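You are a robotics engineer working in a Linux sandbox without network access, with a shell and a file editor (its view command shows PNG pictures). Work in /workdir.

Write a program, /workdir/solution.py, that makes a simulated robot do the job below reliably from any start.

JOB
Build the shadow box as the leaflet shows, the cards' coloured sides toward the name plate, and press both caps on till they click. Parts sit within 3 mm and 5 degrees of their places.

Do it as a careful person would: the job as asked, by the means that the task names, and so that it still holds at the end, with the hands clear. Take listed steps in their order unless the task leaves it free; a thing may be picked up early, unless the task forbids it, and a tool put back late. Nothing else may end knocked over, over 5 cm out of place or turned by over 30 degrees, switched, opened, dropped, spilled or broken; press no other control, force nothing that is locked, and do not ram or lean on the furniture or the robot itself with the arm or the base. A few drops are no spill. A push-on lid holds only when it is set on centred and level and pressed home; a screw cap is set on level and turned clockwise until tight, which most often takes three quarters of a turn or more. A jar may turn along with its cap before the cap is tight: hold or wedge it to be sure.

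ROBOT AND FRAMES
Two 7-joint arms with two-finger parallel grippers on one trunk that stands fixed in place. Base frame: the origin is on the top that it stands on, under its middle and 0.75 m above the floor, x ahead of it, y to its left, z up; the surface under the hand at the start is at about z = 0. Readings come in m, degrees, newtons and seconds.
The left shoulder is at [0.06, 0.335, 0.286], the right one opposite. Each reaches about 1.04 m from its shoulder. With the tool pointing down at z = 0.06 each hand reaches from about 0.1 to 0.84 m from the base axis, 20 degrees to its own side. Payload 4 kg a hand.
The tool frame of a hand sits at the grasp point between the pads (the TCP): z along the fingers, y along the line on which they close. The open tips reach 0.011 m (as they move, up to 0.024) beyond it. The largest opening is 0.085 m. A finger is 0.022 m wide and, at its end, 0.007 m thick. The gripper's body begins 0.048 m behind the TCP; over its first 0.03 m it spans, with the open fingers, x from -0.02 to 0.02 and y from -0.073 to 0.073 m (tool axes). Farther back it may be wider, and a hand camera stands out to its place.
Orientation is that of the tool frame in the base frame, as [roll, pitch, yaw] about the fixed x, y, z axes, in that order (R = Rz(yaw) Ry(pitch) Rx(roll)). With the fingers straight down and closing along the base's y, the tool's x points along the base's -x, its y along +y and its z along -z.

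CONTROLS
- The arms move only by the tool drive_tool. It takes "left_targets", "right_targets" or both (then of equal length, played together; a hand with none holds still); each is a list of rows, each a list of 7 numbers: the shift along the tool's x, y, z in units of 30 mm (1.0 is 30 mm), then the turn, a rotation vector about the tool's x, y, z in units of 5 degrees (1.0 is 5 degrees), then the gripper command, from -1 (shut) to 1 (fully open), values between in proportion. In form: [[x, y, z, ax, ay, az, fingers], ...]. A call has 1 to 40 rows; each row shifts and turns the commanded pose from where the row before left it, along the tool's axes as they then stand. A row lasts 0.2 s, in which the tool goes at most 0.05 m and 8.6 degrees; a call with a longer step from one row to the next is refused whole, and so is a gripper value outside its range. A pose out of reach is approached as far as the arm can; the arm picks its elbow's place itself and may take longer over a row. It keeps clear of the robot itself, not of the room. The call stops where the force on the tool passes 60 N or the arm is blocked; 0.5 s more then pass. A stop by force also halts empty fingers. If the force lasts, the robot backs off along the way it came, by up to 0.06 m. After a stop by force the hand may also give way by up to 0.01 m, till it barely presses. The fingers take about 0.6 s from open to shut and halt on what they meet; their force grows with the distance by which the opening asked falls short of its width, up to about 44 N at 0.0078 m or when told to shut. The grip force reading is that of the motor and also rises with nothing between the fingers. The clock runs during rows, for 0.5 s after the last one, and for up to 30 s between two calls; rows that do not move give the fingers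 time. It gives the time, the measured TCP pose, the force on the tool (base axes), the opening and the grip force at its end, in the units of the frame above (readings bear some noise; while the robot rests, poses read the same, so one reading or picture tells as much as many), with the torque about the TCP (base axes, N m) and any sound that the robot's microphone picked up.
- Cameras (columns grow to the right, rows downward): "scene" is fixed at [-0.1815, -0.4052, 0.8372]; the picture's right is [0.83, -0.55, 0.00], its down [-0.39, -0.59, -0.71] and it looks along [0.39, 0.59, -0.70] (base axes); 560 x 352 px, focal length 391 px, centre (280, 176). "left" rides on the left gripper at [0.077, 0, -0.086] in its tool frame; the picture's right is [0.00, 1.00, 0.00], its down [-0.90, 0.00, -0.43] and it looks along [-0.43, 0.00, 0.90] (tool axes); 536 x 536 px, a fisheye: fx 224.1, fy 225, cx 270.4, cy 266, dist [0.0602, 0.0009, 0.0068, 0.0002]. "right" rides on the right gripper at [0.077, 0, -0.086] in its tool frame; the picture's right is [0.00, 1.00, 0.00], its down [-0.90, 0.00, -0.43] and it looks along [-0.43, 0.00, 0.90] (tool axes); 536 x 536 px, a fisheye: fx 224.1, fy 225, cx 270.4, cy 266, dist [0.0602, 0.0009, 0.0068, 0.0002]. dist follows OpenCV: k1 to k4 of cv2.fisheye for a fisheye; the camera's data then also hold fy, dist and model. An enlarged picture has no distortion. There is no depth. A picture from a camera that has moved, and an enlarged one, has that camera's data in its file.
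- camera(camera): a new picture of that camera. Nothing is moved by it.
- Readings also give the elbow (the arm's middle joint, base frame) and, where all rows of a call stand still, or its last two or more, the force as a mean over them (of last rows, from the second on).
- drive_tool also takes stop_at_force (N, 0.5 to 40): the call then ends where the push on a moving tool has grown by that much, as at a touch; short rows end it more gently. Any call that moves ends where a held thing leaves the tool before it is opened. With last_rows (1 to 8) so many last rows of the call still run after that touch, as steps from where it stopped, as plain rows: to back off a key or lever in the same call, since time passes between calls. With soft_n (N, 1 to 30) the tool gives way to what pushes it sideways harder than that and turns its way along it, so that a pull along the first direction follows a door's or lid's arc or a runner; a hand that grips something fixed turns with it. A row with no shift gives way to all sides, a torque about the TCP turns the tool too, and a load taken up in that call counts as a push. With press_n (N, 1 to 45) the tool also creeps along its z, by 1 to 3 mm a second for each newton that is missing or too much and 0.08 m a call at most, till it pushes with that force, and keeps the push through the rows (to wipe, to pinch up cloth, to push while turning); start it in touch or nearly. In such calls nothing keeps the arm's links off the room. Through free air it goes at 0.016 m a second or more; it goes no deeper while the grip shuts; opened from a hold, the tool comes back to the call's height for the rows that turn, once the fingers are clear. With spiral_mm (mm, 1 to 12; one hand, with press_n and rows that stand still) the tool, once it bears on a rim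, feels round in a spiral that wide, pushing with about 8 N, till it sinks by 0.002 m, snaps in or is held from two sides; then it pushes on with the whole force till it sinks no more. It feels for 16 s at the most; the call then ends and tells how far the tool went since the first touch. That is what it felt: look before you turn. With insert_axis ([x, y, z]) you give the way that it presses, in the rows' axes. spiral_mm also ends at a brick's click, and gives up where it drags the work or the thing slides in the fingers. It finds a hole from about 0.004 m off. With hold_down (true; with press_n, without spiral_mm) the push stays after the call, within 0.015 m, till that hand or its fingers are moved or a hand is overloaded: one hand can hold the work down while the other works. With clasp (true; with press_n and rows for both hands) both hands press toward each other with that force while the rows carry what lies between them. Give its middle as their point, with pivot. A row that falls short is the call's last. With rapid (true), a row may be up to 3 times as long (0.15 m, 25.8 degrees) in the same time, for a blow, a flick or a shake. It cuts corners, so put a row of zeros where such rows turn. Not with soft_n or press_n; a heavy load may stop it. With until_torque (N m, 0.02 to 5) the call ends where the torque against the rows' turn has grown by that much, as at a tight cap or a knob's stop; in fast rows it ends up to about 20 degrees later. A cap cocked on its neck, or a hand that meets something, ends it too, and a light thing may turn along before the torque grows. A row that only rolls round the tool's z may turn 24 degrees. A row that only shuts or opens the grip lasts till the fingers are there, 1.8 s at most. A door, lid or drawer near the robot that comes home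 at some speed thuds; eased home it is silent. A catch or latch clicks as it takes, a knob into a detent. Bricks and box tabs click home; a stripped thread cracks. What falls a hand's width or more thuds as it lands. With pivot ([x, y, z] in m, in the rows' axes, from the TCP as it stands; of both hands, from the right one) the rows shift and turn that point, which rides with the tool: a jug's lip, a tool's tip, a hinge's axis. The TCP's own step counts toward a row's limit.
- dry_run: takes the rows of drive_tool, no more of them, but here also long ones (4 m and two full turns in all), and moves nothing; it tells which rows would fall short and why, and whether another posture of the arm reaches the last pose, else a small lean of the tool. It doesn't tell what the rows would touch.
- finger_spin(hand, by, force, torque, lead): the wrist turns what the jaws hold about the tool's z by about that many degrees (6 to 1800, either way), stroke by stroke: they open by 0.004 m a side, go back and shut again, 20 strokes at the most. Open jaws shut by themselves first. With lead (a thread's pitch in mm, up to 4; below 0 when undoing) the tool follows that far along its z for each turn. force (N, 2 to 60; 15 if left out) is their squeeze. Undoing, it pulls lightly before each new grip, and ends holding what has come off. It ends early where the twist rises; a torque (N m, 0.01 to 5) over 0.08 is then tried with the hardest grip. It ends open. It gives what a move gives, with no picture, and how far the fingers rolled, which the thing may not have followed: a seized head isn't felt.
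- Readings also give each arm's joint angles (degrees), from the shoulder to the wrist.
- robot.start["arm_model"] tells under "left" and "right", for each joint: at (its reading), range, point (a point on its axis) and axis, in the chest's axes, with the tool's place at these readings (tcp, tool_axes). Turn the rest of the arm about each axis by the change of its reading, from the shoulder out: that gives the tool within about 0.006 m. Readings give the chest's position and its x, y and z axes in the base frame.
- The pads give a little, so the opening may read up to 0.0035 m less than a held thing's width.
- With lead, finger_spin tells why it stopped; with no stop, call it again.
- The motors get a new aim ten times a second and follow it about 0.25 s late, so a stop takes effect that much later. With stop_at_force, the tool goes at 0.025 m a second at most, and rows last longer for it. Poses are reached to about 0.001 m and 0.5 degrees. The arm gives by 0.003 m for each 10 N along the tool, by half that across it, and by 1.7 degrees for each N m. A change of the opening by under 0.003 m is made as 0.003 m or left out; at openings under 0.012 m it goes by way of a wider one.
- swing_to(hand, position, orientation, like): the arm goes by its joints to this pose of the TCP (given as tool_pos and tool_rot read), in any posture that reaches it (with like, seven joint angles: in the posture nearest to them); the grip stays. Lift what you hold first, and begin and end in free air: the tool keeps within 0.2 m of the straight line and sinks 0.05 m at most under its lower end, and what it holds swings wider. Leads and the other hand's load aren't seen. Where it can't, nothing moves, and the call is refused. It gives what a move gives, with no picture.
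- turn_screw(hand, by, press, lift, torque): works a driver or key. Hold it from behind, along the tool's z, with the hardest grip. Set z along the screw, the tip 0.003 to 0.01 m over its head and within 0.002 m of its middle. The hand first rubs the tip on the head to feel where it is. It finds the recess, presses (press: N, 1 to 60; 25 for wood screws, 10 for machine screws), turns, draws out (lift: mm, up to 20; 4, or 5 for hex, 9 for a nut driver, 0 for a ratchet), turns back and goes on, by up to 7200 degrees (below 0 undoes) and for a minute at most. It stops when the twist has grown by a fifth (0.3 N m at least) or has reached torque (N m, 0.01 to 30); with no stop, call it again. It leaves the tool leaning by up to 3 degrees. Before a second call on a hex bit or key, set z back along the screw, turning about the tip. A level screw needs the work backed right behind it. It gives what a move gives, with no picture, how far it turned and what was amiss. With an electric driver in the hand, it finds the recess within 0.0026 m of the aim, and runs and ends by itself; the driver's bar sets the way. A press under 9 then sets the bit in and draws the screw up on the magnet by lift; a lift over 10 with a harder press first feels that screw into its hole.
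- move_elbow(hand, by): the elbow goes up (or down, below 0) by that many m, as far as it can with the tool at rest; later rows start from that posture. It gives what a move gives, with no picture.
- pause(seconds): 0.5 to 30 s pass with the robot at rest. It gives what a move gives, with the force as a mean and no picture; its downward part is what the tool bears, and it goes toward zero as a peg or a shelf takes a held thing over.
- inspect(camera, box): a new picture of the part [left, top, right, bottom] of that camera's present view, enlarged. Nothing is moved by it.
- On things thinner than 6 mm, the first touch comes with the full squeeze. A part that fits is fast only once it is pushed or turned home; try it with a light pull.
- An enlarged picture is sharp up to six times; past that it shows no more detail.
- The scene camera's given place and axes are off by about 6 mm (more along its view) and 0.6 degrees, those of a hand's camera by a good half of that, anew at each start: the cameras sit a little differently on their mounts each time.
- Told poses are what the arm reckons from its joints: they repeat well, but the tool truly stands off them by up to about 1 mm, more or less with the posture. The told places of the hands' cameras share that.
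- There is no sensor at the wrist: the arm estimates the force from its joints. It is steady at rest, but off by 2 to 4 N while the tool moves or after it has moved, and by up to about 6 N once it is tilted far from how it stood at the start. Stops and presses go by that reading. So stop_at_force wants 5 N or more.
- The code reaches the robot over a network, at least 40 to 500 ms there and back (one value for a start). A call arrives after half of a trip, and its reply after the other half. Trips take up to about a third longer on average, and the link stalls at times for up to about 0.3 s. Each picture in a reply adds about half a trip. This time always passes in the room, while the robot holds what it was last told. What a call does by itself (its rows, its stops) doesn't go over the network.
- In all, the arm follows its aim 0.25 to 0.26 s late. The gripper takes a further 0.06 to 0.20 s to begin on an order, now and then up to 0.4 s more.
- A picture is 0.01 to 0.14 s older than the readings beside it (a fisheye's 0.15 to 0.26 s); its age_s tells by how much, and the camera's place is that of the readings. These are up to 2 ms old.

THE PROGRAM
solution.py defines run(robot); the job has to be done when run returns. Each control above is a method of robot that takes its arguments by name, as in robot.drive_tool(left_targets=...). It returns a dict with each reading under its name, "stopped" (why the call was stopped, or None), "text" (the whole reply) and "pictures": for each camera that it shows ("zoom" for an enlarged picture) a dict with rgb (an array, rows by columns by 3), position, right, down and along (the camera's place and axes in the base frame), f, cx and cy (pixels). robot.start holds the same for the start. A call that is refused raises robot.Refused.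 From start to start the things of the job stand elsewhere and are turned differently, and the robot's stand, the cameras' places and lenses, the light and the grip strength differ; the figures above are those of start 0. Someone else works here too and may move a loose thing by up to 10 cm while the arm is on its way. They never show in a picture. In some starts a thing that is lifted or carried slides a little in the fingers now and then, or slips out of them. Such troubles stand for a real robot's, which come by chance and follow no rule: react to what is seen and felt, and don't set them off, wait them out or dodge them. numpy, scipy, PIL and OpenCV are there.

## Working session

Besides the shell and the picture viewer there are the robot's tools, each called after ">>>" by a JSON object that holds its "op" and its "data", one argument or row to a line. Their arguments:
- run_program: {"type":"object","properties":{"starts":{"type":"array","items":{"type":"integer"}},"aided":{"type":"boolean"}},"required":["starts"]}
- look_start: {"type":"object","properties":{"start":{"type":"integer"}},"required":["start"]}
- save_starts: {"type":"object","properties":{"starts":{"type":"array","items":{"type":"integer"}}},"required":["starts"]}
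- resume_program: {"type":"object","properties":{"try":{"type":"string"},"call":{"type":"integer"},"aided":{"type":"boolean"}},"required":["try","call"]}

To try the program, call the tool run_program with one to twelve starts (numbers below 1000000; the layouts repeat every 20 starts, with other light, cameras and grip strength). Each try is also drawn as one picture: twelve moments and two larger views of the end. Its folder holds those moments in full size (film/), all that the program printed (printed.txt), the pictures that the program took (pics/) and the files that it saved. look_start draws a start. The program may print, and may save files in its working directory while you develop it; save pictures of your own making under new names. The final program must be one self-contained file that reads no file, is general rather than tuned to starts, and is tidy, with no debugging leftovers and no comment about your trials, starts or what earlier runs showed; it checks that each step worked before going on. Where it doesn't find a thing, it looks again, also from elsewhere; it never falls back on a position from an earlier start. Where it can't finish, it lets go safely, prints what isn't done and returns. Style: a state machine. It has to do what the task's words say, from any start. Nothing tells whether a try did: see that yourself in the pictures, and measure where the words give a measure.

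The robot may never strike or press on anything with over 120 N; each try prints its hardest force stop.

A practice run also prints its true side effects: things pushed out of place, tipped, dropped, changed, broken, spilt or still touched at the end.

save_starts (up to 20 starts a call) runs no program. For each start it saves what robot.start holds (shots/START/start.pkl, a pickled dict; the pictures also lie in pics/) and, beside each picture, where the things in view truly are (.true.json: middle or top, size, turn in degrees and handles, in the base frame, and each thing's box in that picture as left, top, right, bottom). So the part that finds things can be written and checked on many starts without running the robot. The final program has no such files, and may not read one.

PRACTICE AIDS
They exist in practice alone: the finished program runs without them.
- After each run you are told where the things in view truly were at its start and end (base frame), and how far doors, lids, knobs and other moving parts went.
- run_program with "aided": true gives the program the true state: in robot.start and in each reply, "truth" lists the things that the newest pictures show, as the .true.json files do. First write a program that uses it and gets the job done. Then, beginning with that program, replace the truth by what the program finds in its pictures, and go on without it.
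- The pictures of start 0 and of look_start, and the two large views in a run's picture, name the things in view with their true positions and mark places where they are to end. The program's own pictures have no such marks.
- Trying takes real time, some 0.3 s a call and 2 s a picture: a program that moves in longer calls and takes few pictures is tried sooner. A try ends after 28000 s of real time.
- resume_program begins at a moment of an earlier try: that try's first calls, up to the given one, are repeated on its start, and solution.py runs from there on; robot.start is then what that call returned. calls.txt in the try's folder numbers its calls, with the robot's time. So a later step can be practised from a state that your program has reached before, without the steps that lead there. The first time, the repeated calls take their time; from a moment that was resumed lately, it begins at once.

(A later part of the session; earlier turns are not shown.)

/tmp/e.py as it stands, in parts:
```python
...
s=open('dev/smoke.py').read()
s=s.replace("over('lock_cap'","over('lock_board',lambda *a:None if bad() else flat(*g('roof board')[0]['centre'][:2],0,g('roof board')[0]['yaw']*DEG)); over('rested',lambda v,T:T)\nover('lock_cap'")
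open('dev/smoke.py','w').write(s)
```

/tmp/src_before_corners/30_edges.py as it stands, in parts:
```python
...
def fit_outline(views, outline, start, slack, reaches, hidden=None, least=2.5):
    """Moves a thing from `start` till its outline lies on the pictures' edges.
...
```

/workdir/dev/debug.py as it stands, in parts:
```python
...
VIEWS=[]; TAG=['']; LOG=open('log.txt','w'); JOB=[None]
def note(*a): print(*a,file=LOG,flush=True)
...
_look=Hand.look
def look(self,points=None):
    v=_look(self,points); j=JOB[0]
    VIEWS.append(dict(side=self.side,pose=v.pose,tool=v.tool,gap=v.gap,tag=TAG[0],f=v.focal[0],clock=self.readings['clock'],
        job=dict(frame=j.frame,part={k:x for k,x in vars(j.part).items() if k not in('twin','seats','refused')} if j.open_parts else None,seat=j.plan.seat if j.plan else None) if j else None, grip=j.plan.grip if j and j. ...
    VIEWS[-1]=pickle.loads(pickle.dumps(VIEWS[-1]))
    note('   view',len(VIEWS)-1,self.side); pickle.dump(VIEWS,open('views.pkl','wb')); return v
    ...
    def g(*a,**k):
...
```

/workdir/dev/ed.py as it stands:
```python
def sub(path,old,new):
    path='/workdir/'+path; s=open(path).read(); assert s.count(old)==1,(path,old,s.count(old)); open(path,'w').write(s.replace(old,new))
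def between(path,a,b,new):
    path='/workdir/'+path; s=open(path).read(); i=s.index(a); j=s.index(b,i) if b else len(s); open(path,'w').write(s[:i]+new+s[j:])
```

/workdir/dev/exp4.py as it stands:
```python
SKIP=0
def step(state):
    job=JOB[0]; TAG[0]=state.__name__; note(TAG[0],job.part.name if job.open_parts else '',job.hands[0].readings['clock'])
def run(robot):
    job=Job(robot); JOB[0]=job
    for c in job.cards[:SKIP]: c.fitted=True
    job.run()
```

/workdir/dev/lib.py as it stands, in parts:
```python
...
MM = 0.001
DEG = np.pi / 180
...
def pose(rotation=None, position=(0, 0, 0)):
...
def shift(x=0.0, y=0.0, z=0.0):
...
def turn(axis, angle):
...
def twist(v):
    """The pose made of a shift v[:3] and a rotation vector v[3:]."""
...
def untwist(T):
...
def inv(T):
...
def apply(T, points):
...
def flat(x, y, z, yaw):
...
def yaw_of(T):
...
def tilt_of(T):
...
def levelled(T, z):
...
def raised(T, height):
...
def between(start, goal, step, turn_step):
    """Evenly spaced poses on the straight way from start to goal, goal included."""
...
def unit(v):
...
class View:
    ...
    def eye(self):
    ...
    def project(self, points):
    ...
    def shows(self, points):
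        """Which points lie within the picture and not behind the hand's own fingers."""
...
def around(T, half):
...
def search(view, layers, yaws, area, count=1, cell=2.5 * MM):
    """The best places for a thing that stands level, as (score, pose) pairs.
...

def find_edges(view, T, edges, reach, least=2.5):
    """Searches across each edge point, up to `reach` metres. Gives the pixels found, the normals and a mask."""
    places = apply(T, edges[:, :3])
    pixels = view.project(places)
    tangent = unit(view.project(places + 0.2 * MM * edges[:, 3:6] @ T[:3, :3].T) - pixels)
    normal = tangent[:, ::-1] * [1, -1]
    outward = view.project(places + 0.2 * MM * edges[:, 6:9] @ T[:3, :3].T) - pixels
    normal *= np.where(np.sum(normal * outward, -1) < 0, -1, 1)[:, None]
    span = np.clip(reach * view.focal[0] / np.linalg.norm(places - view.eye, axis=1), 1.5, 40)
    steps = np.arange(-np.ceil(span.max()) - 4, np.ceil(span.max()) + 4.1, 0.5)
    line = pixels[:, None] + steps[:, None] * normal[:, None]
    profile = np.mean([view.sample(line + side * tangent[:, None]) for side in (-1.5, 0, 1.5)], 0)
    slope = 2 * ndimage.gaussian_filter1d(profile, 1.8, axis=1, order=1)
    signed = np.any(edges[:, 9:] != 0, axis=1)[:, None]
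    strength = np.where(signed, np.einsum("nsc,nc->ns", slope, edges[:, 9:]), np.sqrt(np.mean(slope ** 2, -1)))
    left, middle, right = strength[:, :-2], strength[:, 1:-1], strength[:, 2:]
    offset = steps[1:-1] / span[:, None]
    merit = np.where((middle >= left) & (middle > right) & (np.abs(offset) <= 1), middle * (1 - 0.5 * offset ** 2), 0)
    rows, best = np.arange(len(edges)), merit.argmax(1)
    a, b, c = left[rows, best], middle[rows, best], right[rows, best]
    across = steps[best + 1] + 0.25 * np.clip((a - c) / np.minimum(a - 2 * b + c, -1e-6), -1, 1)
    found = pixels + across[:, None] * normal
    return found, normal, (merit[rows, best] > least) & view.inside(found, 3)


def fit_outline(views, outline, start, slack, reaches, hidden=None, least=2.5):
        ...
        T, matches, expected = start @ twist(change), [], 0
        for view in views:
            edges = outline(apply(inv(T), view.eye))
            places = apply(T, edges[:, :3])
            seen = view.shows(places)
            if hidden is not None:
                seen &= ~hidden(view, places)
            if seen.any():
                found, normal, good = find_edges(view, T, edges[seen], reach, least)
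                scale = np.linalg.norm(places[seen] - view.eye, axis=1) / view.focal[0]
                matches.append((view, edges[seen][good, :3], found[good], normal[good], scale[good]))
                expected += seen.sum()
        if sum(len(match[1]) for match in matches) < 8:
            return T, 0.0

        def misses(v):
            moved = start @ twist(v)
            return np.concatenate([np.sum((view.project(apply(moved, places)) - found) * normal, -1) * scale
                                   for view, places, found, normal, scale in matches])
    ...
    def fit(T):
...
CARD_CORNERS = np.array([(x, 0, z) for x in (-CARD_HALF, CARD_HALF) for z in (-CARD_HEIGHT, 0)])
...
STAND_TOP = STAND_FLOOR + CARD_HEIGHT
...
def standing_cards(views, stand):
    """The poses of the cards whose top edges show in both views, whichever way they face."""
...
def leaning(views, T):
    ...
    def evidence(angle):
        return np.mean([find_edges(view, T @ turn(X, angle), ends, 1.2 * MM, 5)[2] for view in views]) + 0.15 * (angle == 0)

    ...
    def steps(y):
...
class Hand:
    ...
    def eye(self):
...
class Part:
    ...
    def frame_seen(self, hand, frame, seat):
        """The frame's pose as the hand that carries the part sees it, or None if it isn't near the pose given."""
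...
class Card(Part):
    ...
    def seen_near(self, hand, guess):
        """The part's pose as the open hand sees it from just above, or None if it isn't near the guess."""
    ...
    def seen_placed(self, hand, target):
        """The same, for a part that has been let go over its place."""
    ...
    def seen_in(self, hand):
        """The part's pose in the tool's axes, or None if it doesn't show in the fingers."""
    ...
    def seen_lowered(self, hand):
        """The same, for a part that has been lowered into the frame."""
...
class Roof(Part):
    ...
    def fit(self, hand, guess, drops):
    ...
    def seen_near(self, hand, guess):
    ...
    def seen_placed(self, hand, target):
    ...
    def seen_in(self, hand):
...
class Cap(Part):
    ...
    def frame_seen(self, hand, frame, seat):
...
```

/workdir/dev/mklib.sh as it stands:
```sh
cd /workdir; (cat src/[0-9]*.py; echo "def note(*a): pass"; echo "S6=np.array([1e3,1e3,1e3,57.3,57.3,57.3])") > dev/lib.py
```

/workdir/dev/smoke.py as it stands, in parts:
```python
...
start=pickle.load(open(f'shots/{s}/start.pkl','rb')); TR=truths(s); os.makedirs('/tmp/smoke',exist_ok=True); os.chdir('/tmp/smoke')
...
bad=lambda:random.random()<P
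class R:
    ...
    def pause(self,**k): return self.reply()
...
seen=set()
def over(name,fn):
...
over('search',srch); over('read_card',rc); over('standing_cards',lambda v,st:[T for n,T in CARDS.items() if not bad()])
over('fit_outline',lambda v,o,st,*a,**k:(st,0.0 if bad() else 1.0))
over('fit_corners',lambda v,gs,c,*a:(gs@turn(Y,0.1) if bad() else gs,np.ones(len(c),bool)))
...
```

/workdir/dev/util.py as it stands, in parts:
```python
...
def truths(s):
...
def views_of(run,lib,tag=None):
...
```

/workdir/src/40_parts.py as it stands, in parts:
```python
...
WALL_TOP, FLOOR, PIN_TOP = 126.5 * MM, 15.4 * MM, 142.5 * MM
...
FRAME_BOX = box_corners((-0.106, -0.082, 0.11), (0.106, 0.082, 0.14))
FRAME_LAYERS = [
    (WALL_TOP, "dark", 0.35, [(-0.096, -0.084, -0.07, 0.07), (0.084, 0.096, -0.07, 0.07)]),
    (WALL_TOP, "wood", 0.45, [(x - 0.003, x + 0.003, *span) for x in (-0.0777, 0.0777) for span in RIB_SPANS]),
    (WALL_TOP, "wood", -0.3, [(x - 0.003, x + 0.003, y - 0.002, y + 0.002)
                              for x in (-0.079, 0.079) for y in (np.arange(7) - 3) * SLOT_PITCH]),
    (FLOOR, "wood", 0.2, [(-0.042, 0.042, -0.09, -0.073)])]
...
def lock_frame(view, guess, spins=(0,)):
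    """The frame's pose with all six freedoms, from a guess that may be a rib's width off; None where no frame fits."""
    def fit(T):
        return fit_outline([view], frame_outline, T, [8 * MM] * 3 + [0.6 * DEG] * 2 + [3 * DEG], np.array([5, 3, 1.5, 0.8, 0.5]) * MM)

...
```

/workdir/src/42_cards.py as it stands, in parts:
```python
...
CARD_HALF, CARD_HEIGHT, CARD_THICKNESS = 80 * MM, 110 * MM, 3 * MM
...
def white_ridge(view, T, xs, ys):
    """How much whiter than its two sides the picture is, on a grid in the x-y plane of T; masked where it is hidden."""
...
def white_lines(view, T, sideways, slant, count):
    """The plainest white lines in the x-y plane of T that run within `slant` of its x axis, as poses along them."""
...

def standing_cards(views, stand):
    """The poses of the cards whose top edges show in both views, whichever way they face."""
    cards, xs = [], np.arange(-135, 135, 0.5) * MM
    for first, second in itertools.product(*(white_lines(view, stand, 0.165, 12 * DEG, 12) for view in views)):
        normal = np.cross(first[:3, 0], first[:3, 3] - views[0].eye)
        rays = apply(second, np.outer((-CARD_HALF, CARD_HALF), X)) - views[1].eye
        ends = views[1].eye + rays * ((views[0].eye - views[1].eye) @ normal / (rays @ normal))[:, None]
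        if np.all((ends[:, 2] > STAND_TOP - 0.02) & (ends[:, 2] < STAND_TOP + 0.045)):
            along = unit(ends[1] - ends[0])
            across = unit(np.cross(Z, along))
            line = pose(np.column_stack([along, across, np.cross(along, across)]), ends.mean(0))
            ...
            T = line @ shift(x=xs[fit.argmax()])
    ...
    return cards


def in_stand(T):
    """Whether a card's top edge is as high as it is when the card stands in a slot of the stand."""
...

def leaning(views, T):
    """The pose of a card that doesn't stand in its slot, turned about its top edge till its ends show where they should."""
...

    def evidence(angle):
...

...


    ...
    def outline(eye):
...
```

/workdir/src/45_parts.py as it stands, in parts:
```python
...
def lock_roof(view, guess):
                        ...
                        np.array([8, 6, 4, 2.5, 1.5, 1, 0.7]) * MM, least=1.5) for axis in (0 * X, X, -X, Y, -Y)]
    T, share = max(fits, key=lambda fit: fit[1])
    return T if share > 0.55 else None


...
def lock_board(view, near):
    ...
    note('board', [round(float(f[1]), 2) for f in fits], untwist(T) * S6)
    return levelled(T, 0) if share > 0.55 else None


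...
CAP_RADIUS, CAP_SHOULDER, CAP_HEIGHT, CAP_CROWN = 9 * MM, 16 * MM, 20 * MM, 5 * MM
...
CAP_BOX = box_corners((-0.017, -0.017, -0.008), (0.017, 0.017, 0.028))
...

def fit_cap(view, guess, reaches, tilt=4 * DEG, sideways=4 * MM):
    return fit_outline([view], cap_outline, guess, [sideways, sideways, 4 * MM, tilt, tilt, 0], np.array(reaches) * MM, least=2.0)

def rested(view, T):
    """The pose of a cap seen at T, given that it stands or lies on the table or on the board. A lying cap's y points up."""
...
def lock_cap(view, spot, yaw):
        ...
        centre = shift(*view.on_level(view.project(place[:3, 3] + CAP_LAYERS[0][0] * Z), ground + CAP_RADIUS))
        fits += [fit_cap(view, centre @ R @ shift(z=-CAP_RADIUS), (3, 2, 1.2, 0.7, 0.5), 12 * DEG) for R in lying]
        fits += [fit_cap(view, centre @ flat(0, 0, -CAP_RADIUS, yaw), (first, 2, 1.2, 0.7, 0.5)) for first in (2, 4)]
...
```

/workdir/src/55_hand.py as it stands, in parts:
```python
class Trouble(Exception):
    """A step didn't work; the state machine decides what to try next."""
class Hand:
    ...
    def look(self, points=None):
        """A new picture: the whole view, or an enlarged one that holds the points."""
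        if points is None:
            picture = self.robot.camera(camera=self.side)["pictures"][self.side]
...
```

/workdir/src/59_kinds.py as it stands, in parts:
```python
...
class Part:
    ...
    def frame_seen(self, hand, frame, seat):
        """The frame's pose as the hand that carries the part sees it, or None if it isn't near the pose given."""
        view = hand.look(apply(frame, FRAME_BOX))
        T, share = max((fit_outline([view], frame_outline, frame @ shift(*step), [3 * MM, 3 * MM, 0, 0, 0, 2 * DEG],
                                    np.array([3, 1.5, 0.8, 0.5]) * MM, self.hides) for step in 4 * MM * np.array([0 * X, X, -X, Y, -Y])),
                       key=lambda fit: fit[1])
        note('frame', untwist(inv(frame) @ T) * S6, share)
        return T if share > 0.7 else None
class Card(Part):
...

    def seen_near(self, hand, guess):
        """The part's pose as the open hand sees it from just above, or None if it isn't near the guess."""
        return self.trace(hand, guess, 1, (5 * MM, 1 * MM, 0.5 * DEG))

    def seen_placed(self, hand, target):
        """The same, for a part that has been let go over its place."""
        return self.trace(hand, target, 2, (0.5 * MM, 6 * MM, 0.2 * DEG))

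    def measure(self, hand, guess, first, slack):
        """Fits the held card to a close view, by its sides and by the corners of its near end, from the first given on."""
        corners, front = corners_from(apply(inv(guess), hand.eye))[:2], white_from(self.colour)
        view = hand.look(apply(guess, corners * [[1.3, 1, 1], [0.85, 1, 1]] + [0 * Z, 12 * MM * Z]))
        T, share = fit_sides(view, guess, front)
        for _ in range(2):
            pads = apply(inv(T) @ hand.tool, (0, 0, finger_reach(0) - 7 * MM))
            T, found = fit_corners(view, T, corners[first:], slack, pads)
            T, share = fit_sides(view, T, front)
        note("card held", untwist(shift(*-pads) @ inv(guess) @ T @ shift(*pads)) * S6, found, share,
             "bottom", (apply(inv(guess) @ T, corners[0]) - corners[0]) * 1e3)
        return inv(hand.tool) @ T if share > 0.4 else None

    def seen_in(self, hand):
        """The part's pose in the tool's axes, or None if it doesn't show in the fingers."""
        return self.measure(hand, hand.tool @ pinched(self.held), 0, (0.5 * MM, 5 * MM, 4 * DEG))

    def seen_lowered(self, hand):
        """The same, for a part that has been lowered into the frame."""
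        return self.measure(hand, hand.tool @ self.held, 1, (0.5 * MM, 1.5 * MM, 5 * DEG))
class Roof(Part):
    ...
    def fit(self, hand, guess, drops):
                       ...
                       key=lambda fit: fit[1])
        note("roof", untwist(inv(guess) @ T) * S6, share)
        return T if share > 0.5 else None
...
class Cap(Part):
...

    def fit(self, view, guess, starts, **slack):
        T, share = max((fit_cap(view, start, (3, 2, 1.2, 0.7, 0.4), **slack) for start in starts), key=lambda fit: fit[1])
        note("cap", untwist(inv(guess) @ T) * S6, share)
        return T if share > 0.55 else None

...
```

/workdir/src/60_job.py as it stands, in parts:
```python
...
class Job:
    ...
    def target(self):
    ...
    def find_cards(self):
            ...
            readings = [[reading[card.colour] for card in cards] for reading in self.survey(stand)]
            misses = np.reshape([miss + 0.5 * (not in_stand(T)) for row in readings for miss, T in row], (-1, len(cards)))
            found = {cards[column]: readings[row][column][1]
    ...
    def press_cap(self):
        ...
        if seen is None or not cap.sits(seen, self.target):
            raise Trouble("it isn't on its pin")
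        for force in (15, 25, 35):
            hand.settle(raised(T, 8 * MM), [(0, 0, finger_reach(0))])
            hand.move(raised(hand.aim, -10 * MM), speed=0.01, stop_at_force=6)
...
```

```bash
cd /workdir && cat dev/t_survey.py | head -40; cat dev/t_trace.py | head -40; sed -n 1,30p runs/019_start21/log.txt | cut -c1-160 | tail -8; grep -n "find_cards" -A12 runs/019_start21/log.txt | cut -c1-100 | head -20
```

```text
import sys,pickle,time,os; sys.path.insert(0,'dev')
from util import *; import lib; from lib import *
np.set_printoptions(suppress=True,linewidth=200,precision=1)
for run in sys.argv[1:]:
    s=int(run.split('start')[1])%20; TR=truths(s); g=lambda n:[t for t in TR if n in t['name']]
    st=g('card stand')[0]; stand=flat(*st['centre'][:2],STAND_TOP,st['yaw']*DEG+0.02)@shift(0.004,0.007)
    true={n:(lambda t:flat(*t['centre'][:2],STAND_TOP,t['yaw']*DEG))([t for t in g(n+' ') if 'card' in t['name']][0]) for n in CARD_NAMES}
    V=views_of(run,lib); idx=[i for i,v in enumerate(V) if v.tag in('find_cards','survey') and v.dist is None]
    for a,b in list(zip(idx[::2],idx[1::2]))[:3]:
        views=[V[a],V[b]]; t0=time.time(); E=top_edges(views,stand); t1=time.time(); R=[read_card(views,e) for e in E]
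        misses=np.array([m for m,_ in R]); out=[]
        for r,c in zip(*linear_sum_assignment(np.minimum(misses,3.5))):
            if misses[r,c]<3:
                d=untwist(inv(true[CARD_NAMES[c]])@R[r][1][c])*S6
                out.append(f"{CARD_NAMES[c][:3]} {misses[r,c]:.1f}"+(f" {d}" if np.abs(d).max()>2.5 else f" [{d[0]:.1f}]"))
        print(run[5:],a,len(E),' | '.join(out),f'{t1-t0:.1f}+{time.time()-t1:.1f}s')
import sys,pickle,time,os; sys.path.insert(0,'dev')
from util import *; import lib; from lib import *
np.set_printoptions(suppress=True,linewidth=200,precision=1)
lib.note=lambda *a: OUT.append(' '.join(str(x) for x in a))
class H:
    def __init__(s,v): s.v=v; s.tool=v.tool; s.eye=v.eye
    def look(s,p=None): return s.v
mode=sys.argv[1]
for run in sys.argv[2:]:
    V=views_of(run,lib)
    for i,v in enumerate(V):
        j=v.meta['job']
        if not j or not j['part'] or 'colour' not in j['part']: continue
        p=j['part']; c=Card(p['colour']); c.held=p['held']; OUT=[]
        lean=tilt_of(v.tool@FINGERS_DOWN)/DEG
        if mode=='pick' and v.tag=='pick': c.seen_near(H(v),p['pose'])
        elif mode=='seat' and v.tag in('insert_card','check_seat') and p['held'] is None: c.seen_placed(H(v),j['frame']@j['seat'])
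        elif mode=='held' and v.tag=='line_up' and V[i-1].tag=='line_up' and V[i-2].meta['clock']!=v.meta['clock']: c.seen_in(H(v))
        elif mode=='low' and v.tag=='insert_card' and p['held'] is not None and V[i-1].tag!=v.tag: c.seen_lowered(H(v))
        else: continue
        print(run[5:],i,p['colour'][:4],f'l{lean:.0f}',' | '.join(OUT).replace('card ','').replace('  ',' ').replace(' True','T').replace('False','F')[:170])
   view 8 left
    solve_mount [ 0.05  0.8  -1.34 -0.06 -0.27 -0.03] [226.64 -47.99] -68.62 
   view 9 left
    solve_mount [ 0.22  0.81 -1.32 -0.06 -0.27 -0.19] [226.63 -47.99] -68.46 [array([-0.01,  0.17, -0.04, -0.02, -0.02,  0.01]), array([ 0.14, -0.06,  0.55,  0.
next_part blue card 88.8
find_cards blue card 88.8
   view 10 left
    search (0.51, array([332.5, 200. ]), -86) (0.49, array([367.5, 207.5]), -86) (0.47, array([330., 220.]), 94) (0.46, array([332.5, 185. ]), 94) (0.44, array(
28:find_cards blue card 88.8
29-   view 10 left
30-    search (0.51, array([332.5, 200. ]), -86) (0.49, array([367.5, 207.5]), -86) (0.47, array([33
31-   view 11 left
32-    search (0.57, array([332.5, 200. ]), -86)
33-   view 12 left
34-   view 13 left
35-   view 14 left
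36-edge [-1.34 72.5   0.    0.    0.   -0.2 ] [4.84 4.51 3.85 4.52 1.47 4.47 1.53]
37-   view 15 left
38-edge [-0.45 68.    0.    0.    0.   -0.2 ] [5.   4.53 4.53 4.53 0.99 4.53 4.53]
39-   view 16 left
40-edge [-0.66 35.94  0.    0.    0.   -0.04] [4.97 2.58 0.53 3.48 4.87 4.87 2.68]
--
175:find_cards purple card 272.4
176-   view 44 left
177-   view 45 left
178-   view 46 left
179-edge [-1.14 72.17  0.    0.    0.   -0.23] [4.74 4.67 3.22 4.37 1.26 4.91 1.55]
180-   view 47 left
```

```bash
cd /workdir && python - <<'E'
import sys; sys.path.insert(0,'dev')
from ed import *
p='src/30_edges.py'
between(p,'def find_edges','    steps = np.arange','''def find_edges(view, T, edges, reach, least=2.5):
    """Searches across each edge point, up to `reach` metres.

    Gives the pixels found, the edges' normals in the picture, the metres that a pixel spans there, and a mask.
    """
    places, along, outward = apply(T, edges[:, :3]), edges[:, 3:6] @ T[:3, :3].T, edges[:, 6:9] @ T[:3, :3].T
    across = unit(np.cross(along, places - view.eye))
    across *= np.where(np.sum(across * outward, -1) < 0, -1, 1)[:, None]
    pixels = view.project(places)
    tangent = unit(view.project(places + 0.1 * MM * along) - pixels)
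    normal = tangent[:, ::-1] * [1, -1]
    zoom = np.sum((view.project(places + 0.1 * MM * across) - pixels) * normal, -1) / (0.1 * MM)
    normal *= np.sign(zoom)[:, None]
    span = np.clip(reach * np.abs(zoom), 1.5, 40)
''')
sub(p,'''    across = steps[best + 1] + 0.25 * np.clip((a - c) / np.minimum(a - 2 * b + c, -1e-6), -1, 1)
    found = pixels + across[:, None] * normal
    return found, normal, (merit''','''    peak = steps[best + 1] + 0.25 * np.clip((a - c) / np.minimum(a - 2 * b + c, -1e-6), -1, 1)
    found = pixels + peak[:, None] * normal
    return found, normal, 1 / np.maximum(np.abs(zoom), 1), (merit''')
sub(p,'''                found, normal, good = find_edges(view, T, edges[seen], reach, least)
                scale = np.linalg.norm(places[seen] - view.eye, axis=1) / view.focal[0]
''','''                found, normal, scale, good = find_edges(view, T, edges[seen], reach, least)
''')
sub('src/42_cards.py','1.2 * MM, 5)[2]','1.2 * MM, 5)[-1]')
E
cp dev/lib.py dev/lib_old.py; bash dev/mklib.sh
cat > dev/t_reg.py <<'E'
"""Replays the part-level measurements of logged runs with the old and the new library."""
import sys,pickle,time,os,importlib; sys.path.insert(0,'dev')
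from util import *
import lib, lib_old
np.set_printoptions(suppress=True,linewidth=200,precision=1)
S6=lib.S6
class H:
    def __init__(s,v): s.v=v; s.tool=v.tool; s.eye=v.eye
    def look(s,p=None): return s.v
def measure(L,V,i):
    v=V[i]; j=v.meta['job']
    if not j or not j['part']: return
    p=j['part']; n=p['name']; c=L.Card(p['colour']) if 'colour' in p else L.Roof() if n=='roof' else L.Cap(n); c.held=p['held']
    OUT=[]; L.note=lambda *a: OUT.append(a)
    second=i>0 and V[i-1].tag==v.tag and abs(V[i-1].meta['clock']-v.meta['clock'])<0.01
    kind=n.split()[-1]
    if v.tag=='pick': r=c.seen_near(H(v),p['pose']); what='near'
    elif v.tag=='check_seat': r=c.seen_placed(H(v),j['frame']@j['seat']); what='placed'
    elif v.tag=='line_up' and not second: r=c.frame_seen(H(v),j['frame'],j['seat']); what='frame'; r=None if r is None else r@j['seat']
    elif v.tag=='line_up': r=c.seen_in(H(v)); what='in'
    elif v.tag in('insert_card','lay_roof'): r=c.seen_lowered(H(v)); what='low'
    else: return
    sh=[x for x in OUT[-1] if isinstance(x,float)] if OUT else []
    return kind+' '+what,r,(sh[0] if sh else np.nan),c
ST={}
for run in sys.argv[1:]:
    V=views_of(run,lib); Vo=views_of(run,lib_old)
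    for i in range(len(V)):
        a=measure(lib_old,Vo,i)
        if a is None: continue
        b=measure(lib,V,i)
        d=np.nan if a[1] is None or b[1] is None else np.abs(lib.apply(a[1],a[3].corners)-lib.apply(b[1],a[3].corners)).max()*1e3
        ST.setdefault(a[0],[]).append((a[2],b[2],d))
        if (a[1] is None)!=(b[1] is None) or d>0.7 or b[1] is None: print(run[5:],i,a[0],'old',a[1] is not None,round(a[2],2),'new',b[1] is not None,round(b[2],2),'d',round(d,1),flush=True)
for k,x in ST.items():
    x=np.array(x); print(k,len(x),'share old med/min %.2f %.2f new %.2f %.2f  d med %.2f'%(np.nanmedian(x[:,0]),np.nanmin(x[:,0]),np.nanmedian(x[:,1]),np.nanmin(x[:,1]),np.nanmedian(x[:,2])))
E
(timeout 560 python -W ignore dev/t_reg.py runs/019_start2* runs/019_start33 > /tmp/r1.txt 2>&1 &  timeout 560 python -W ignore dev/t_reg.py runs/019_start3[5679] > /tmp/r2.txt 2>&1; wait); cat /tmp/r1.txt /tmp/r2.txt
```

```text
019_start21 43 card near old False nan new False nan d nan
019_start21 69 roof frame old False 0.38 new True 0.99 d nan
019_start27 94 cap frame old False 0.36 new False 0.38 d nan
card near 31 share old med/min nan nan new nan nan  d med 0.00
card frame 28 share old med/min 0.96 0.74 new 0.96 0.75  d med 0.00
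card in 28 share old med/min 1.00 0.91 new 1.00 0.91  d med 0.00
card low 28 share old med/min 0.97 0.87 new 0.96 0.87  d med 0.00
card placed 28 share old med/min nan nan new nan nan  d med 0.00
roof near 5 share old med/min 0.99 0.92 new 0.99 0.94  d med 0.02
roof frame 5 share old med/min 0.98 0.38 new 0.99 0.96  d med 0.01
roof in 4 share old med/min 0.96 0.96 new 0.96 0.95  d med 0.01
roof low 4 share old med/min 0.96 0.94 new 0.96 0.94  d med 0.02
roof placed 4 share old med/min 0.96 0.93 new 0.96 0.94  d med 0.01
cap near 10 share old med/min 0.86 0.76 new 0.86 0.76  d med 0.00
cap frame 10 share old med/min 0.92 0.36 new 0.92 0.38  d med 0.00
cap in 9 share old med/min 0.96 0.89 new 0.96 0.90  d med 0.01
cap placed 9 share old med/min 0.99 0.77 new 0.99 0.77  d med 0.00
019_start35 53 card frame old False 0.61 new False 0.6 d nan
card near 29 share old med/min nan nan new nan nan  d med 0.00
card frame 30 share old med/min 0.95 0.61 new 0.95 0.60  d med 0.00
card in 29 share old med/min 1.00 0.91 new 1.00 0.91  d med 0.01
card low 28 share old med/min 0.97 0.89 new 0.97 0.89  d med 0.00
card placed 28 share old med/min nan nan new nan nan  d med 0.00
roof near 4 share old med/min 0.99 0.95 new 0.99 0.95  d med 0.01
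roof frame 4 share old med/min 0.99 0.95 new 0.99 0.95  d med 0.01
roof in 4 share old med/min 0.95 0.91 new 0.95 0.92  d med 0.01
roof low 4 share old med/min 0.95 0.92 new 0.95 0.92  d med 0.01
roof placed 4 share old med/min 0.97 0.96 new 0.98 0.96  d med 0.01
cap near 8 share old med/min 0.92 0.69 new 0.92 0.69  d med 0.00
cap frame 8 share old med/min 0.97 0.83 new 0.95 0.82  d med 0.00
cap in 8 share old med/min 0.96 0.83 new 0.96 0.83  d med 0.01
cap placed 8 share old med/min 0.94 0.79 new 0.93 0.79  d med 0.00
```

```bash
cd /workdir && cat > dev/t_ghost.py <<'E'
import sys,pickle,time,os; sys.path.insert(0,'dev')
from util import *; import lib; from lib import *
np.set_printoptions(suppress=True,linewidth=200,precision=1)
DEV=[]
_in=lib.in_stand
def ins(T): DEV.append((T,np.abs(apply(T, CARD_CORNERS[1::2])[:, 2] - STAND_TOP).max())); return _in(T)
lib.in_stand=ins; lib.leaning=lambda v,T:T
for run in sys.argv[1:]:
    s=int(run.split('start')[1])%20; TR=truths(s); g=lambda n:[t for t in TR if n in t['name']]
    st=g('card stand')[0]; stand=flat(*st['centre'][:2],STAND_TOP,st['yaw']*DEG)
    V=views_of(run,lib); idx=[i for i in range(len(V)-1) if all(V[k].tag=='find_cards' and V[k].dist is None and V[k].eye[2]<0.45 and V[k].focal[0]<700 for k in(i,i+1))]
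    for a in idx:
        DEV.clear(); R=standing_cards([V[a],V[a+1]],stand)
        print(run[5:],a,len(R),' '.join('%.0f:%.1f'%((inv(stand)@T)[1,3]*1e3,d*1e3) for T,d in sorted(DEV,key=lambda x:(inv(stand)@x[0])[1,3])))
E
python -W ignore dev/t_ghost.py runs/019_* runs/018_* runs/017_*
```

```text
019_start21 12 9 -107:2.0 -71:2.7 -36:2.0 1:1.4 37:2.7 41:13.9 69:9.8 74:2.7 109:2.7
019_start21 44 4 -71:1.3 -64:13.8 1:1.4 74:2.0
019_start27 12 9 -106:0.6 -92:25.1 -70:0.6 -35:0.7 1:1.9 37:1.2 40:8.8 73:1.9 108:1.9
019_start27 24 8 -107:1.1 -71:2.3 -35:2.2 1:1.2 37:2.3 60:34.4 74:2.2 106:3.3
019_start27 60 2 -73:0.9 -0:2.5
019_start28 12 8 -107:0.8 -71:0.8 -36:0.8 0:1.6 37:2.3 66:16.5 73:0.8 109:1.5
019_start33 12 9 -107:4.1 -91:24.8 -71:3.4 -35:3.4 1:2.8 38:2.7 69:8.3 75:3.4 110:4.0
019_start35 12 8 -106:0.0 -70:0.7 -35:1.4 1:2.0 37:1.3 68:13.6 73:2.0 108:2.0
019_start36 20 8 -108:0.9 -72:0.9 -37:0.0 -1:3.7 35:1.0 62:24.0 71:1.9 106:0.9
019_start37 12 10 -107:0.6 -93:23.1 -71:1.2 -36:1.3 1:0.6 37:1.3 40:11.6 69:8.9 73:0.6 109:1.3
019_start37 45 4 -71:0.7 1:1.6 66:16.6 73:0.0
019_start39 12 8 -107:1.5 -72:1.4 -36:1.5 1:2.3 37:1.5 66:15.6 73:1.6 108:0.0
018_start1 12 9 -108:2.1 -72:1.4 -37:2.0 -1:3.4 35:1.4 39:10.3 67:10.8 71:1.4 106:1.4
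018_start11 12 8 -106:0.8 -71:0.0 -35:0.0 1:3.2 37:0.8 68:13.7 73:0.0 109:0.0
018_start12 12 8 -107:0.0 -71:0.0 -36:0.7 1:2.9 37:0.7 68:11.9 73:0.0 108:0.0
018_start19 12 8 -108:0.7 -71:1.4 -36:0.7 0:1.4 37:0.8 68:11.1 73:0.7 108:0.0
018_start8 12 8 -107:2.3 -71:1.6 -36:0.0 0:3.1 37:0.0 65:17.7 72:1.6 107:1.6
018_start9 12 8 -109:4.5 -72:3.7 -36:3.7 0:3.9 37:3.0 69:7.8 74:4.5 110:5.2
018_start9 47 4 -71:0.7 1:2.3 67:14.7 73:0.0
017_start1 12 8 -108:0.7 -72:0.7 -37:1.4 -1:1.4 36:0.0 67:10.3 72:0.7 107:0.0
017_start1 38 6 -108:0.7 -72:0.7 -0:2.2 37:1.5 65:17.2 72:0.0
017_start11 12 8 -107:1.5 -71:2.3 -35:2.4 1:1.6 38:2.4 68:13.2 74:2.4 109:1.5
017_start12 12 8 -108:2.2 -72:2.2 -36:1.5 1:0.8 37:1.5 68:10.1 73:2.2 109:2.2
017_start18 12 9 -106:0.0 -91:27.2 -70:0.8 -35:0.0 1:2.7 38:1.4 68:14.0 73:2.1 109:0.7
017_start19 12 8 -107:1.5 -71:0.0 -36:1.5 0:3.7 37:0.7 66:16.1 73:0.0 108:0.8
017_start6 12 9 -107:0.6 -71:1.4 -35:1.3 1:3.3 37:2.0 40:10.2 68:10.6 73:0.6 108:1.3
017_start8 12 8 -108:0.8 -72:1.6 -36:0.8 0:0.9 37:2.3 65:16.3 73:1.6 108:1.6
017_start8 37 6 -107:1.5 -71:1.5 0:3.2 36:1.5 65:18.3 72:0.0
017_start8 54 5 -107:2.3 -71:1.5 0:2.4 65:19.3 72:1.6
017_start9 12 8 -107:1.6 -71:2.3 -35:0.7 1:1.5 37:0.8 68:11.9 73:1.6 109:0.7
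```

```bash
cd /workdir && python - <<'E'
import sys; sys.path.insert(0,'dev')
from ed import *
p='src/42_cards.py'
between(p,'def standing_cards','def leaning','''def top_edge(views, first, second):
    """The top edge of a card that shows as the first line in one view and as the second in the other, or None."""
    normal = np.cross(first[:3, 0], first[:3, 3] - views[0].eye)
    rays = apply(second, np.outer((-CARD_HALF, CARD_HALF), X)) - views[1].eye
    ends = views[1].eye + rays * ((views[0].eye - views[1].eye) @ normal / (rays @ normal))[:, None]
    if not np.all((ends[:, 2] > STAND_TOP - 0.02) & (ends[:, 2] < STAND_TOP + 0.045)):
        return None
    along, xs = unit(ends[1] - ends[0]), np.arange(-135, 135, 0.5) * MM
    across = unit(np.cross(Z, along))
    line = pose(np.column_stack([along, across, np.cross(along, across)]), ends.mean(0))
    white = np.ma.array([white_ridge(view, line, xs, np.array([-0.4, 0, 0.4]) * MM).max(1) > 20 for view in views])
    middle = xs[ndimage.uniform_filter1d((white - 0.5).filled(0).sum(0), np.sum(np.abs(xs) < CARD_HALF), mode="constant").argmax()]
    return line @ shift(x=middle) if white[:, np.abs(xs - middle) < CARD_HALF].mean(1).filled(0).min() > 0.6 else None


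def standing_cards(views, stand):
    """The poses of the cards whose top edges show in both views, whichever way they face."""
    lines = [enumerate(white_lines(view, stand, 0.165, 12 * DEG, 12), 12 * i) for i, view in enumerate(views)]
    edges = [({i, j}, top_edge(views, first, second)) for (i, first), (j, second) in itertools.product(*lines)]
    cards, explained = [], set()
    for pair, T in sorted((entry for entry in edges if entry[1] is not None), key=lambda entry: off_stand(entry[1])):
        if not pair & explained:
            in_slot = off_stand(T) < 7 * MM
            explained |= pair if in_slot else set()
            cards.append(levelled(T, STAND_TOP) if in_slot else leaning(views, T))
    return cards


def off_stand(T):
    """How far a card's top edge is from the height that it has in a slot of the stand."""
    return np.abs(apply(T, CARD_CORNERS[1::2])[:, 2] - STAND_TOP).max()


''')
sub('src/60_job.py','0.5 * (not in_stand(T))','0.5 * (off_stand(T) > MM)')

# one helper for fits from several starts
p='src/30_edges.py'
open('/workdir/'+p,'a').write('''

def best_fit(view, outline, starts, slack, reaches, **options):
    """The best of the fits that `fit_outline` gives from several starts."""
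    return max((fit_outline([view], outline, start, slack, reaches, **options) for start in starts), key=lambda fit: fit[1])


def nudged(T, axes=(X, Y)):
    """A pose and its neighbours along the axes, as starts for a fit."""
    return [T] + [shift(*step * axis) @ T for axis in axes for step in (-4 * MM, 4 * MM)]
''')
E
grep -n "fit_outline(" src/*.py | cut -c1-150
```

```text
src/30_edges.py:74:def fit_outline(views, outline, start, slack, reaches, hidden=None, least=2.5):
src/30_edges.py:118:    return max((fit_outline([view], outline, start, slack, reaches, **options) for start in starts), key=lambda fit: fit[1])
src/40_parts.py:54:        return fit_outline([view], frame_outline, T, [8 * MM] * 3 + [0.6 * DEG] * 2 + [3 * DEG], np.array([5, 3, 1.5, 0.8, 0.5]) * 
src/42_cards.py:57:    return fit_outline([view], lambda _: outline, guess, [0, MM, 0, 0, 0, DEG], [MM] * 3)
src/42_cards.py:214:    return fit_outline([view], outline, guess, [0, 0.5 * MM, 0, 0.7 * DEG, 0, 0.7 * DEG], np.array([1.0, 0.6, 0.4]) * MM)
src/45_parts.py:37:    fits = [fit_outline([view], roof_outline, level @ handle @ turn(axis, 8 * DEG) @ inv(handle), [8 * MM] * 3 + [5 * DEG] * 3,
src/45_parts.py:62:    fits = [fit_outline([view], board_outline, guess @ turn(Z, quarter * np.pi / 2), [6 * MM, 6 * MM, 2 * MM, 0, 0, 3 * DEG],
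src/45_parts.py:111:    return fit_outline([view], cap_outline, guess, [sideways, sideways, 4 * MM, tilt, tilt, 0], np.array(reaches) * MM, least=2.0)
src/59_kinds.py:37:        T, share = max((fit_outline([view], frame_outline, frame @ shift(*step), [3 * MM, 3 * MM, 0, 0, 0, 2 * DEG],
src/59_kinds.py:118:        T, share = max((fit_outline([view], roof_outline, raised(guess, -drop * MM), [4 * MM] * 3 + [3 * DEG] * 3,
src/59_kinds.py:196:        T, share = fit_outline([view], pin_outline, guess, [3 * MM, 3 * MM, 0, 0, 0, 0], np.array([4, 2.5, 1.5, 0.8, 0.5]) * MM)
```

```bash
cd /workdir && python - <<'E'
import sys; sys.path.insert(0,'dev')
from ed import *
p='src/30_edges.py'
between(p,'def fit_outline',None,'''def refine(view, outline, start, slack, reaches, hidden, least):
    """One fit of `fit_outline`."""
    slack = np.array(slack, float)
    free = np.flatnonzero(slack)
    change, share = np.zeros(6), 0.0
    for reach in np.array(reaches) * MM:
        T = start @ twist(change)
        edges = outline(apply(inv(T), view.eye))
        places = apply(T, edges[:, :3])
        edges = edges[view.shows(places) & (True if hidden is None else ~hidden(view, places))]
        if len(edges) < 8:
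            return T, 0.0
        found, normal, scale, good = find_edges(view, T, edges, reach, least)
        if good.sum() < 8:
            return T, 0.0

        def misses(v):
            return (np.sum((view.project(apply(start @ twist(v), edges[:, :3])) - found) * normal, -1) * scale)[good]

        tolerance = np.maximum(reach / 4, 0.4 * scale[good])
        for _ in range(5):
            miss = misses(change)
            jacobian = np.column_stack([(misses(change + 1e-5 * np.eye(6)[i]) - miss) / 1e-5 for i in free])
            weight = 1 / (1 + (miss / tolerance) ** 2) / (3 * tolerance) ** 2
            normal_matrix = jacobian.T @ (jacobian * weight[:, None]) + np.diag(slack[free] ** -2)
            change[free] -= np.linalg.solve(normal_matrix, jacobian.T @ (weight * miss) + change[free] / slack[free] ** 2)
        share = np.sum(np.abs(misses(change)) < 2 * tolerance) / len(edges)
    return start @ twist(change), share


def fit_outline(view, outline, starts, slack, reaches, hidden=None, least=2.5):
    """Moves a thing from each of the starts till its outline lies on the picture's edges, and keeps the best fit.

    outline(eye) gives the edges seen from a place in the thing's axes. slack is the expected error of a start along
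    and about its own axes, 0 where it is known. reaches tells how many mm are searched in each round.
    hidden(view, points) marks points that can't be seen.
    Gives the pose and the share of its visible outline that was found where it belongs.
    """
    return max((refine(view, outline, start, slack, reaches, hidden, least) for start in starts), key=lambda fit: fit[1])


def nudged(T, axes=(X, Y)):
    """A pose and its neighbours along the axes, as starts for a fit."""
    return [T] + [shift(*step * axis) @ T for axis in axes for step in (-4 * MM, 4 * MM)]
''')
p='src/40_parts.py'
between(p,'    def fit(T):','    return T if share > 0.55','''    def fit(starts):
        return fit_outline(view, frame_outline, starts, [8 * MM] * 3 + [0.6 * DEG] * 2 + [3 * DEG], (5, 3, 1.5, 0.8, 0.5))

    T, share = fit([guess])
    if share < 0.88:
        yaws = yaw_of(guess) + np.add.outer(spins, np.arange(-12, 13, 2) * DEG).ravel()
        T, share = fit([guess] + [T for _, T in search(view, FRAME_LAYERS, yaws, around(guess, 0.16), 3, 2 * MM)])
''')
p='src/42_cards.py'
sub(p,"fit_outline([view], lambda _: outline, guess, [0, MM, 0, 0, 0, DEG], [MM] * 3)","fit_outline(view, lambda _: outline, [guess], [0, MM, 0, 0, 0, DEG], (1, 1, 1))")
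sub(p,"fit_outline([view], outline, guess, [0, 0.5 * MM, 0, 0.7 * DEG, 0, 0.7 * DEG], np.array([1.0, 0.6, 0.4]) * MM)","fit_outline(view, outline, [guess], [0, 0.5 * MM, 0, 0.7 * DEG, 0, 0.7 * DEG], (1, 0.6, 0.4))")
p='src/45_parts.py'
between(p,"    fits = [fit_outline([view], roof_outline","    return T if share > 0.55",'''    starts = [level @ handle @ turn(axis, 8 * DEG) @ inv(handle) for axis in (0 * X, X, -X, Y, -Y)]
    T, share = fit_outline(view, roof_outline, starts, [8 * MM] * 3 + [5 * DEG] * 3, (8, 6, 4, 2.5, 1.5, 1, 0.7), least=1.5)
''')
between(p,"    fits = [fit_outline([view], board_outline","    return levelled(T, 0) if",'''    starts = [guess @ turn(Z, quarter * np.pi / 2) for quarter in range(4)]
    T, share = fit_outline(view, board_outline, starts, [6 * MM, 6 * MM, 2 * MM, 0, 0, 3 * DEG], (8, 5, 3, 2), least=1.2)
    note('board', share, untwist(T) * S6)
''')
between(p,"def fit_cap","def rested",'''def fit_cap(view, starts, first_reach=3, tilt=4 * DEG, sideways=4 * MM):
    slack = [sideways, sideways, 4 * MM, tilt, tilt, 0]
    return fit_outline(view, cap_outline, starts, slack, (first_reach, 2, 1.2, 0.7, 0.45), least=2.0)


''')
between(p,"        fits += [fit_cap(view, centre @ R","    T, share = max(fits",'''        fits.append(fit_cap(view, [centre @ R @ shift(z=-CAP_RADIUS) for R in lying], tilt=12 * DEG))
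        fits += [fit_cap(view, [centre @ flat(0, 0, -CAP_RADIUS, yaw)], first_reach) for first_reach in (2, 4)]
''')
p='src/59_kinds.py'
between(p,"        view = hand.look(apply(frame, FRAME_BOX))\n","        note('frame'",'''        T, share = fit_outline(hand.look(apply(frame, FRAME_BOX)), frame_outline, nudged(frame),
                               [3 * MM, 3 * MM, 0, 0, 0, 2 * DEG], (3, 1.5, 0.8, 0.5), self.hides)
''')
between(p,"        T, share = max((fit_outline([view], roof_outline","        note(\"roof\"",'''        starts = [raised(guess, -drop * MM) for drop in drops]
        T, share = max((fit_outline(view, roof_outline, starts, [4 * MM] * 3 + [3 * DEG] * 3, (first, 2.5, 1.5, 1, 0.7, 0.5), least=1.5)
                        for first in (2.5, 6)), key=lambda fit: fit[1])
''')
between(p,"    def fit(self, view, guess, starts, **slack):",None,'''    def seen_near(self, hand, guess):
        view = hand.look(apply(guess, CAP_BOX))
        T, share = fit_cap(view, nudged(guess, (X, Y, Z)))
        note("cap", untwist(inv(guess) @ T) * S6, share)
        if share < 0.55:
            return None
        return T if T[2, 3] > WALL_TOP / 2 else rested(view, T)

    seen_placed = seen_near

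    def sits(self, seen, target):
        x, y, z = seen[:3, 3] - target[:3, 3]
        return np.hypot(x, y) < 6 * MM and z < 6 * MM and tilt_of(seen) < 15 * DEG

    def seen_in(self, hand):
        guess = hand.tool @ self.held
        T, share = fit_cap(hand.look(apply(guess, CAP_BOX)), [guess, raised(guess, -5 * MM)], sideways=0.8 * MM)
        note("cap", untwist(inv(guess) @ T) * S6, share)
        return inv(hand.tool) @ T if share > 0.55 else None

    def frame_seen(self, hand, frame, seat):
        guess = frame @ seat
        starts = [start for beside in nudged(guess, [X]) for start in nudged(beside, [Y])]
        T, share = fit_outline(hand.look(apply(guess, CAP_BOX)), pin_outline, starts, [3 * MM, 3 * MM, 0, 0, 0, 0], (3, 2, 1.2, 0.8, 0.5))
        note("pin", untwist(inv(guess) @ T) * S6, share)
        return T @ inv(seat) if share > 0.55 else None
''')
sub(p,'''found, share,
             "bottom", (apply''','''found, share, "bottom", (apply''')
p='src/55_hand.py'
sub(p,'''        """A new picture: the whole view, or an enlarged one that holds the points."""
''','''        """A new picture, taken once the arm is at rest: the whole view, or an enlarged one that holds the points."""
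        self.readings.update(self.robot.pause(seconds=0.5))
''')
p='src/60_job.py'
sub(p,'''            raise Trouble("it isn't on its pin")
        for force in''','''            raise Trouble("it isn't on its pin")
        T[:2, 3] += seen[:2, 3] - self.target[:2, 3]
        for force in''')
sub('dev/smoke.py',"over('fit_outline',lambda v,o,st,*a,**k:(st,0.0 if bad() else 1.0))","over('fit_outline',lambda v,o,st,*a,**k:(st[0],0.0 if bad() else 1.0))")
sub('dev/debug.py',"    v=_look(self,points); j=JOB[0]\n    VIEWS.append(dict(","    before=self.tool; v=_look(self,points); j=JOB[0]; import sys\n    VIEWS.append(dict(by=[sys._getframe(k).f_code.co_name for k in (1,2)],crept=untwist(inv(before)@self.tool)*S6,")
sub('dev/t_reg.py',"abs(V[i-1].meta['clock']-v.meta['clock'])<0.01","(abs(V[i-1].meta['clock']-v.meta['clock'])<0.01 or v.meta.get('by',['frame_seen'])[0]!='frame_seen')")
E
bash dev/mklib.sh
(timeout 560 python -W ignore dev/t_reg.py runs/019_start2* runs/019_start33 runs/018_start{1,8,9} > /tmp/r1.txt 2>&1 &  timeout 560 python -W ignore dev/t_reg.py runs/019_start3[5679] runs/018_start{11,12,19} > /tmp/r2.txt 2>&1; wait); cat /tmp/r1.txt /tmp/r2.txt
```

```text
019_start21 43 card near old False nan new False nan d nan
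019_start21 69 roof frame old False 0.38 new True 0.99 d nan
019_start27 94 cap frame old False 0.36 new True 0.89 d nan
019_start28 73 cap frame old True 0.63 new True 0.85 d 2.0
018_start8 25 card in old False 0.36 new False 0.36 d nan
018_start8 39 card placed old False nan new False nan d nan
018_start8 62 card in old False 0.4 new False 0.34 d nan
018_start8 81 cap frame old False 0.42 new False 0.42 d nan
018_start8 85 cap frame old False 0.12 new False 0.25 d nan
018_start9 31 card in old False 0.39 new False 0.4 d nan
018_start9 46 card near old False nan new False nan d nan
card near 53 share old med/min nan nan new nan nan  d med 0.00
card frame 49 share old med/min 0.94 0.74 new 0.94 0.74  d med 0.00
card in 70 share old med/min 0.93 0.36 new 0.93 0.34  d med 0.00
card low 49 share old med/min 0.95 0.76 new 0.95 0.78  d med 0.00
card placed 50 share old med/min nan nan new nan nan  d med 0.00
roof near 10 share old med/min 0.98 0.92 new 0.98 0.94  d med 0.01
roof frame 9 share old med/min 0.99 0.38 new 0.99 0.96  d med 0.01
roof in 7 share old med/min 0.96 0.87 new 0.95 0.88  d med 0.02
roof low 7 share old med/min 0.94 0.89 new 0.95 0.90  d med 0.02
roof placed 7 share old med/min 0.97 0.93 new 0.97 0.94  d med 0.01
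cap near 18 share old med/min 0.85 0.66 new 0.87 0.67  d med 0.00
cap frame 17 share old med/min 0.84 0.12 new 0.89 0.25  d med 0.00
cap in 14 share old med/min 0.95 0.77 new 0.93 0.83  d med 0.01
cap placed 14 share old med/min 0.99 0.77 new 0.99 0.80  d med 0.01
019_start35 53 card frame old False 0.61 new False 0.6 d nan
018_start11 25 card in old False 0.29 new False 0.29 d nan
018_start11 31 card in old False 0.27 new False 0.27 d nan
018_start11 37 card in old False 0.24 new False 0.24 d nan
018_start11 43 card in old False 0.25 new False 0.25 d nan
018_start11 49 card in old False 0.27 new False 0.27 d nan
018_start11 61 card in old False 0.37 new False 0.37 d nan
018_start12 43 card in old False 0.32 new False 0.32 d nan
018_start19 31 card in old False 0.36 new False 0.36 d nan
018_start19 83 cap near old False 0.0 new False 0.0 d nan
card near 50 share old med/min nan nan new nan nan  d med 0.00
card frame 52 share old med/min 0.93 0.61 new 0.93 0.60  d med 0.00
card in 73 share old med/min 0.92 0.24 new 0.95 0.24  d med 0.00
card low 50 share old med/min 0.93 0.74 new 0.94 0.73  d med 0.00
card placed 49 share old med/min nan nan new nan nan  d med 0.00
roof near 7 share old med/min 0.98 0.94 new 0.98 0.94  d med 0.01
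roof frame 7 share old med/min 0.99 0.95 new 0.99 0.95  d med 0.00
roof in 7 share old med/min 0.95 0.91 new 0.95 0.92  d med 0.01
roof low 7 share old med/min 0.96 0.92 new 0.96 0.92  d med 0.02
roof placed 7 share old med/min 0.97 0.96 new 0.98 0.96  d med 0.01
cap near 15 share old med/min 0.89 0.00 new 0.91 0.00  d med 0.00
cap frame 14 share old med/min 0.92 0.79 new 0.91 0.79  d med 0.00
cap in 14 share old med/min 0.94 0.83 new 0.91 0.83  d med 0.02
cap placed 14 share old med/min 0.94 0.79 new 0.94 0.79  d med 0.01
```

```bash
cd /workdir && sed -i 's/return T @ inv(seat) if share > 0.55 else None/return T @ inv(seat) if share > 0.65 else None/' src/59_kinds.py && dev/build.sh dev/debug.py dev/exp4.py && python dev/smoke.py 8 | tail -3 && python dev/smoke.py 12 0.1 2 | tail -3; bash dev/mklib.sh; sed -i 's/^_in=lib.in_stand//; s/^def ins.*//; s/^lib.in_stand=ins; //; s/DEV.clear(); //; s/^        print(run.*/        print(run[5:],a,len(R),sorted(round((inv(stand)@T)[1,3]*1e3) for T in R))/' dev/t_ghost.py; python -W ignore dev/t_ghost.py runs/019_start{21,27,33,37} runs/018_start9
```

```text
The shadow box is built, and both caps have clicked.
smoke ok 11
first cap: it isn't on its pin
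The shadow box is built, and both caps have clicked.
smoke ok 13
019_start21 12 7 [-107, -71, -36, 1, 37, 74, 109]
019_start21 44 3 [-71, 1, 74]
019_start27 12 7 [-106, -70, -35, 1, 37, 73, 108]
019_start27 24 7 [-107, -71, -35, 1, 37, 74, 106]
019_start27 60 2 [-73, 0]
019_start33 12 7 [-107, -71, -35, 1, 38, 75, 110]
019_start37 12 7 [-107, -71, -36, 1, 37, 73, 109]
019_start37 45 3 [-71, 1, 73]
018_start9 12 7 [-109, -72, -36, 0, 37, 74, 110]
018_start9 47 3 [-71, 1, 73]
```

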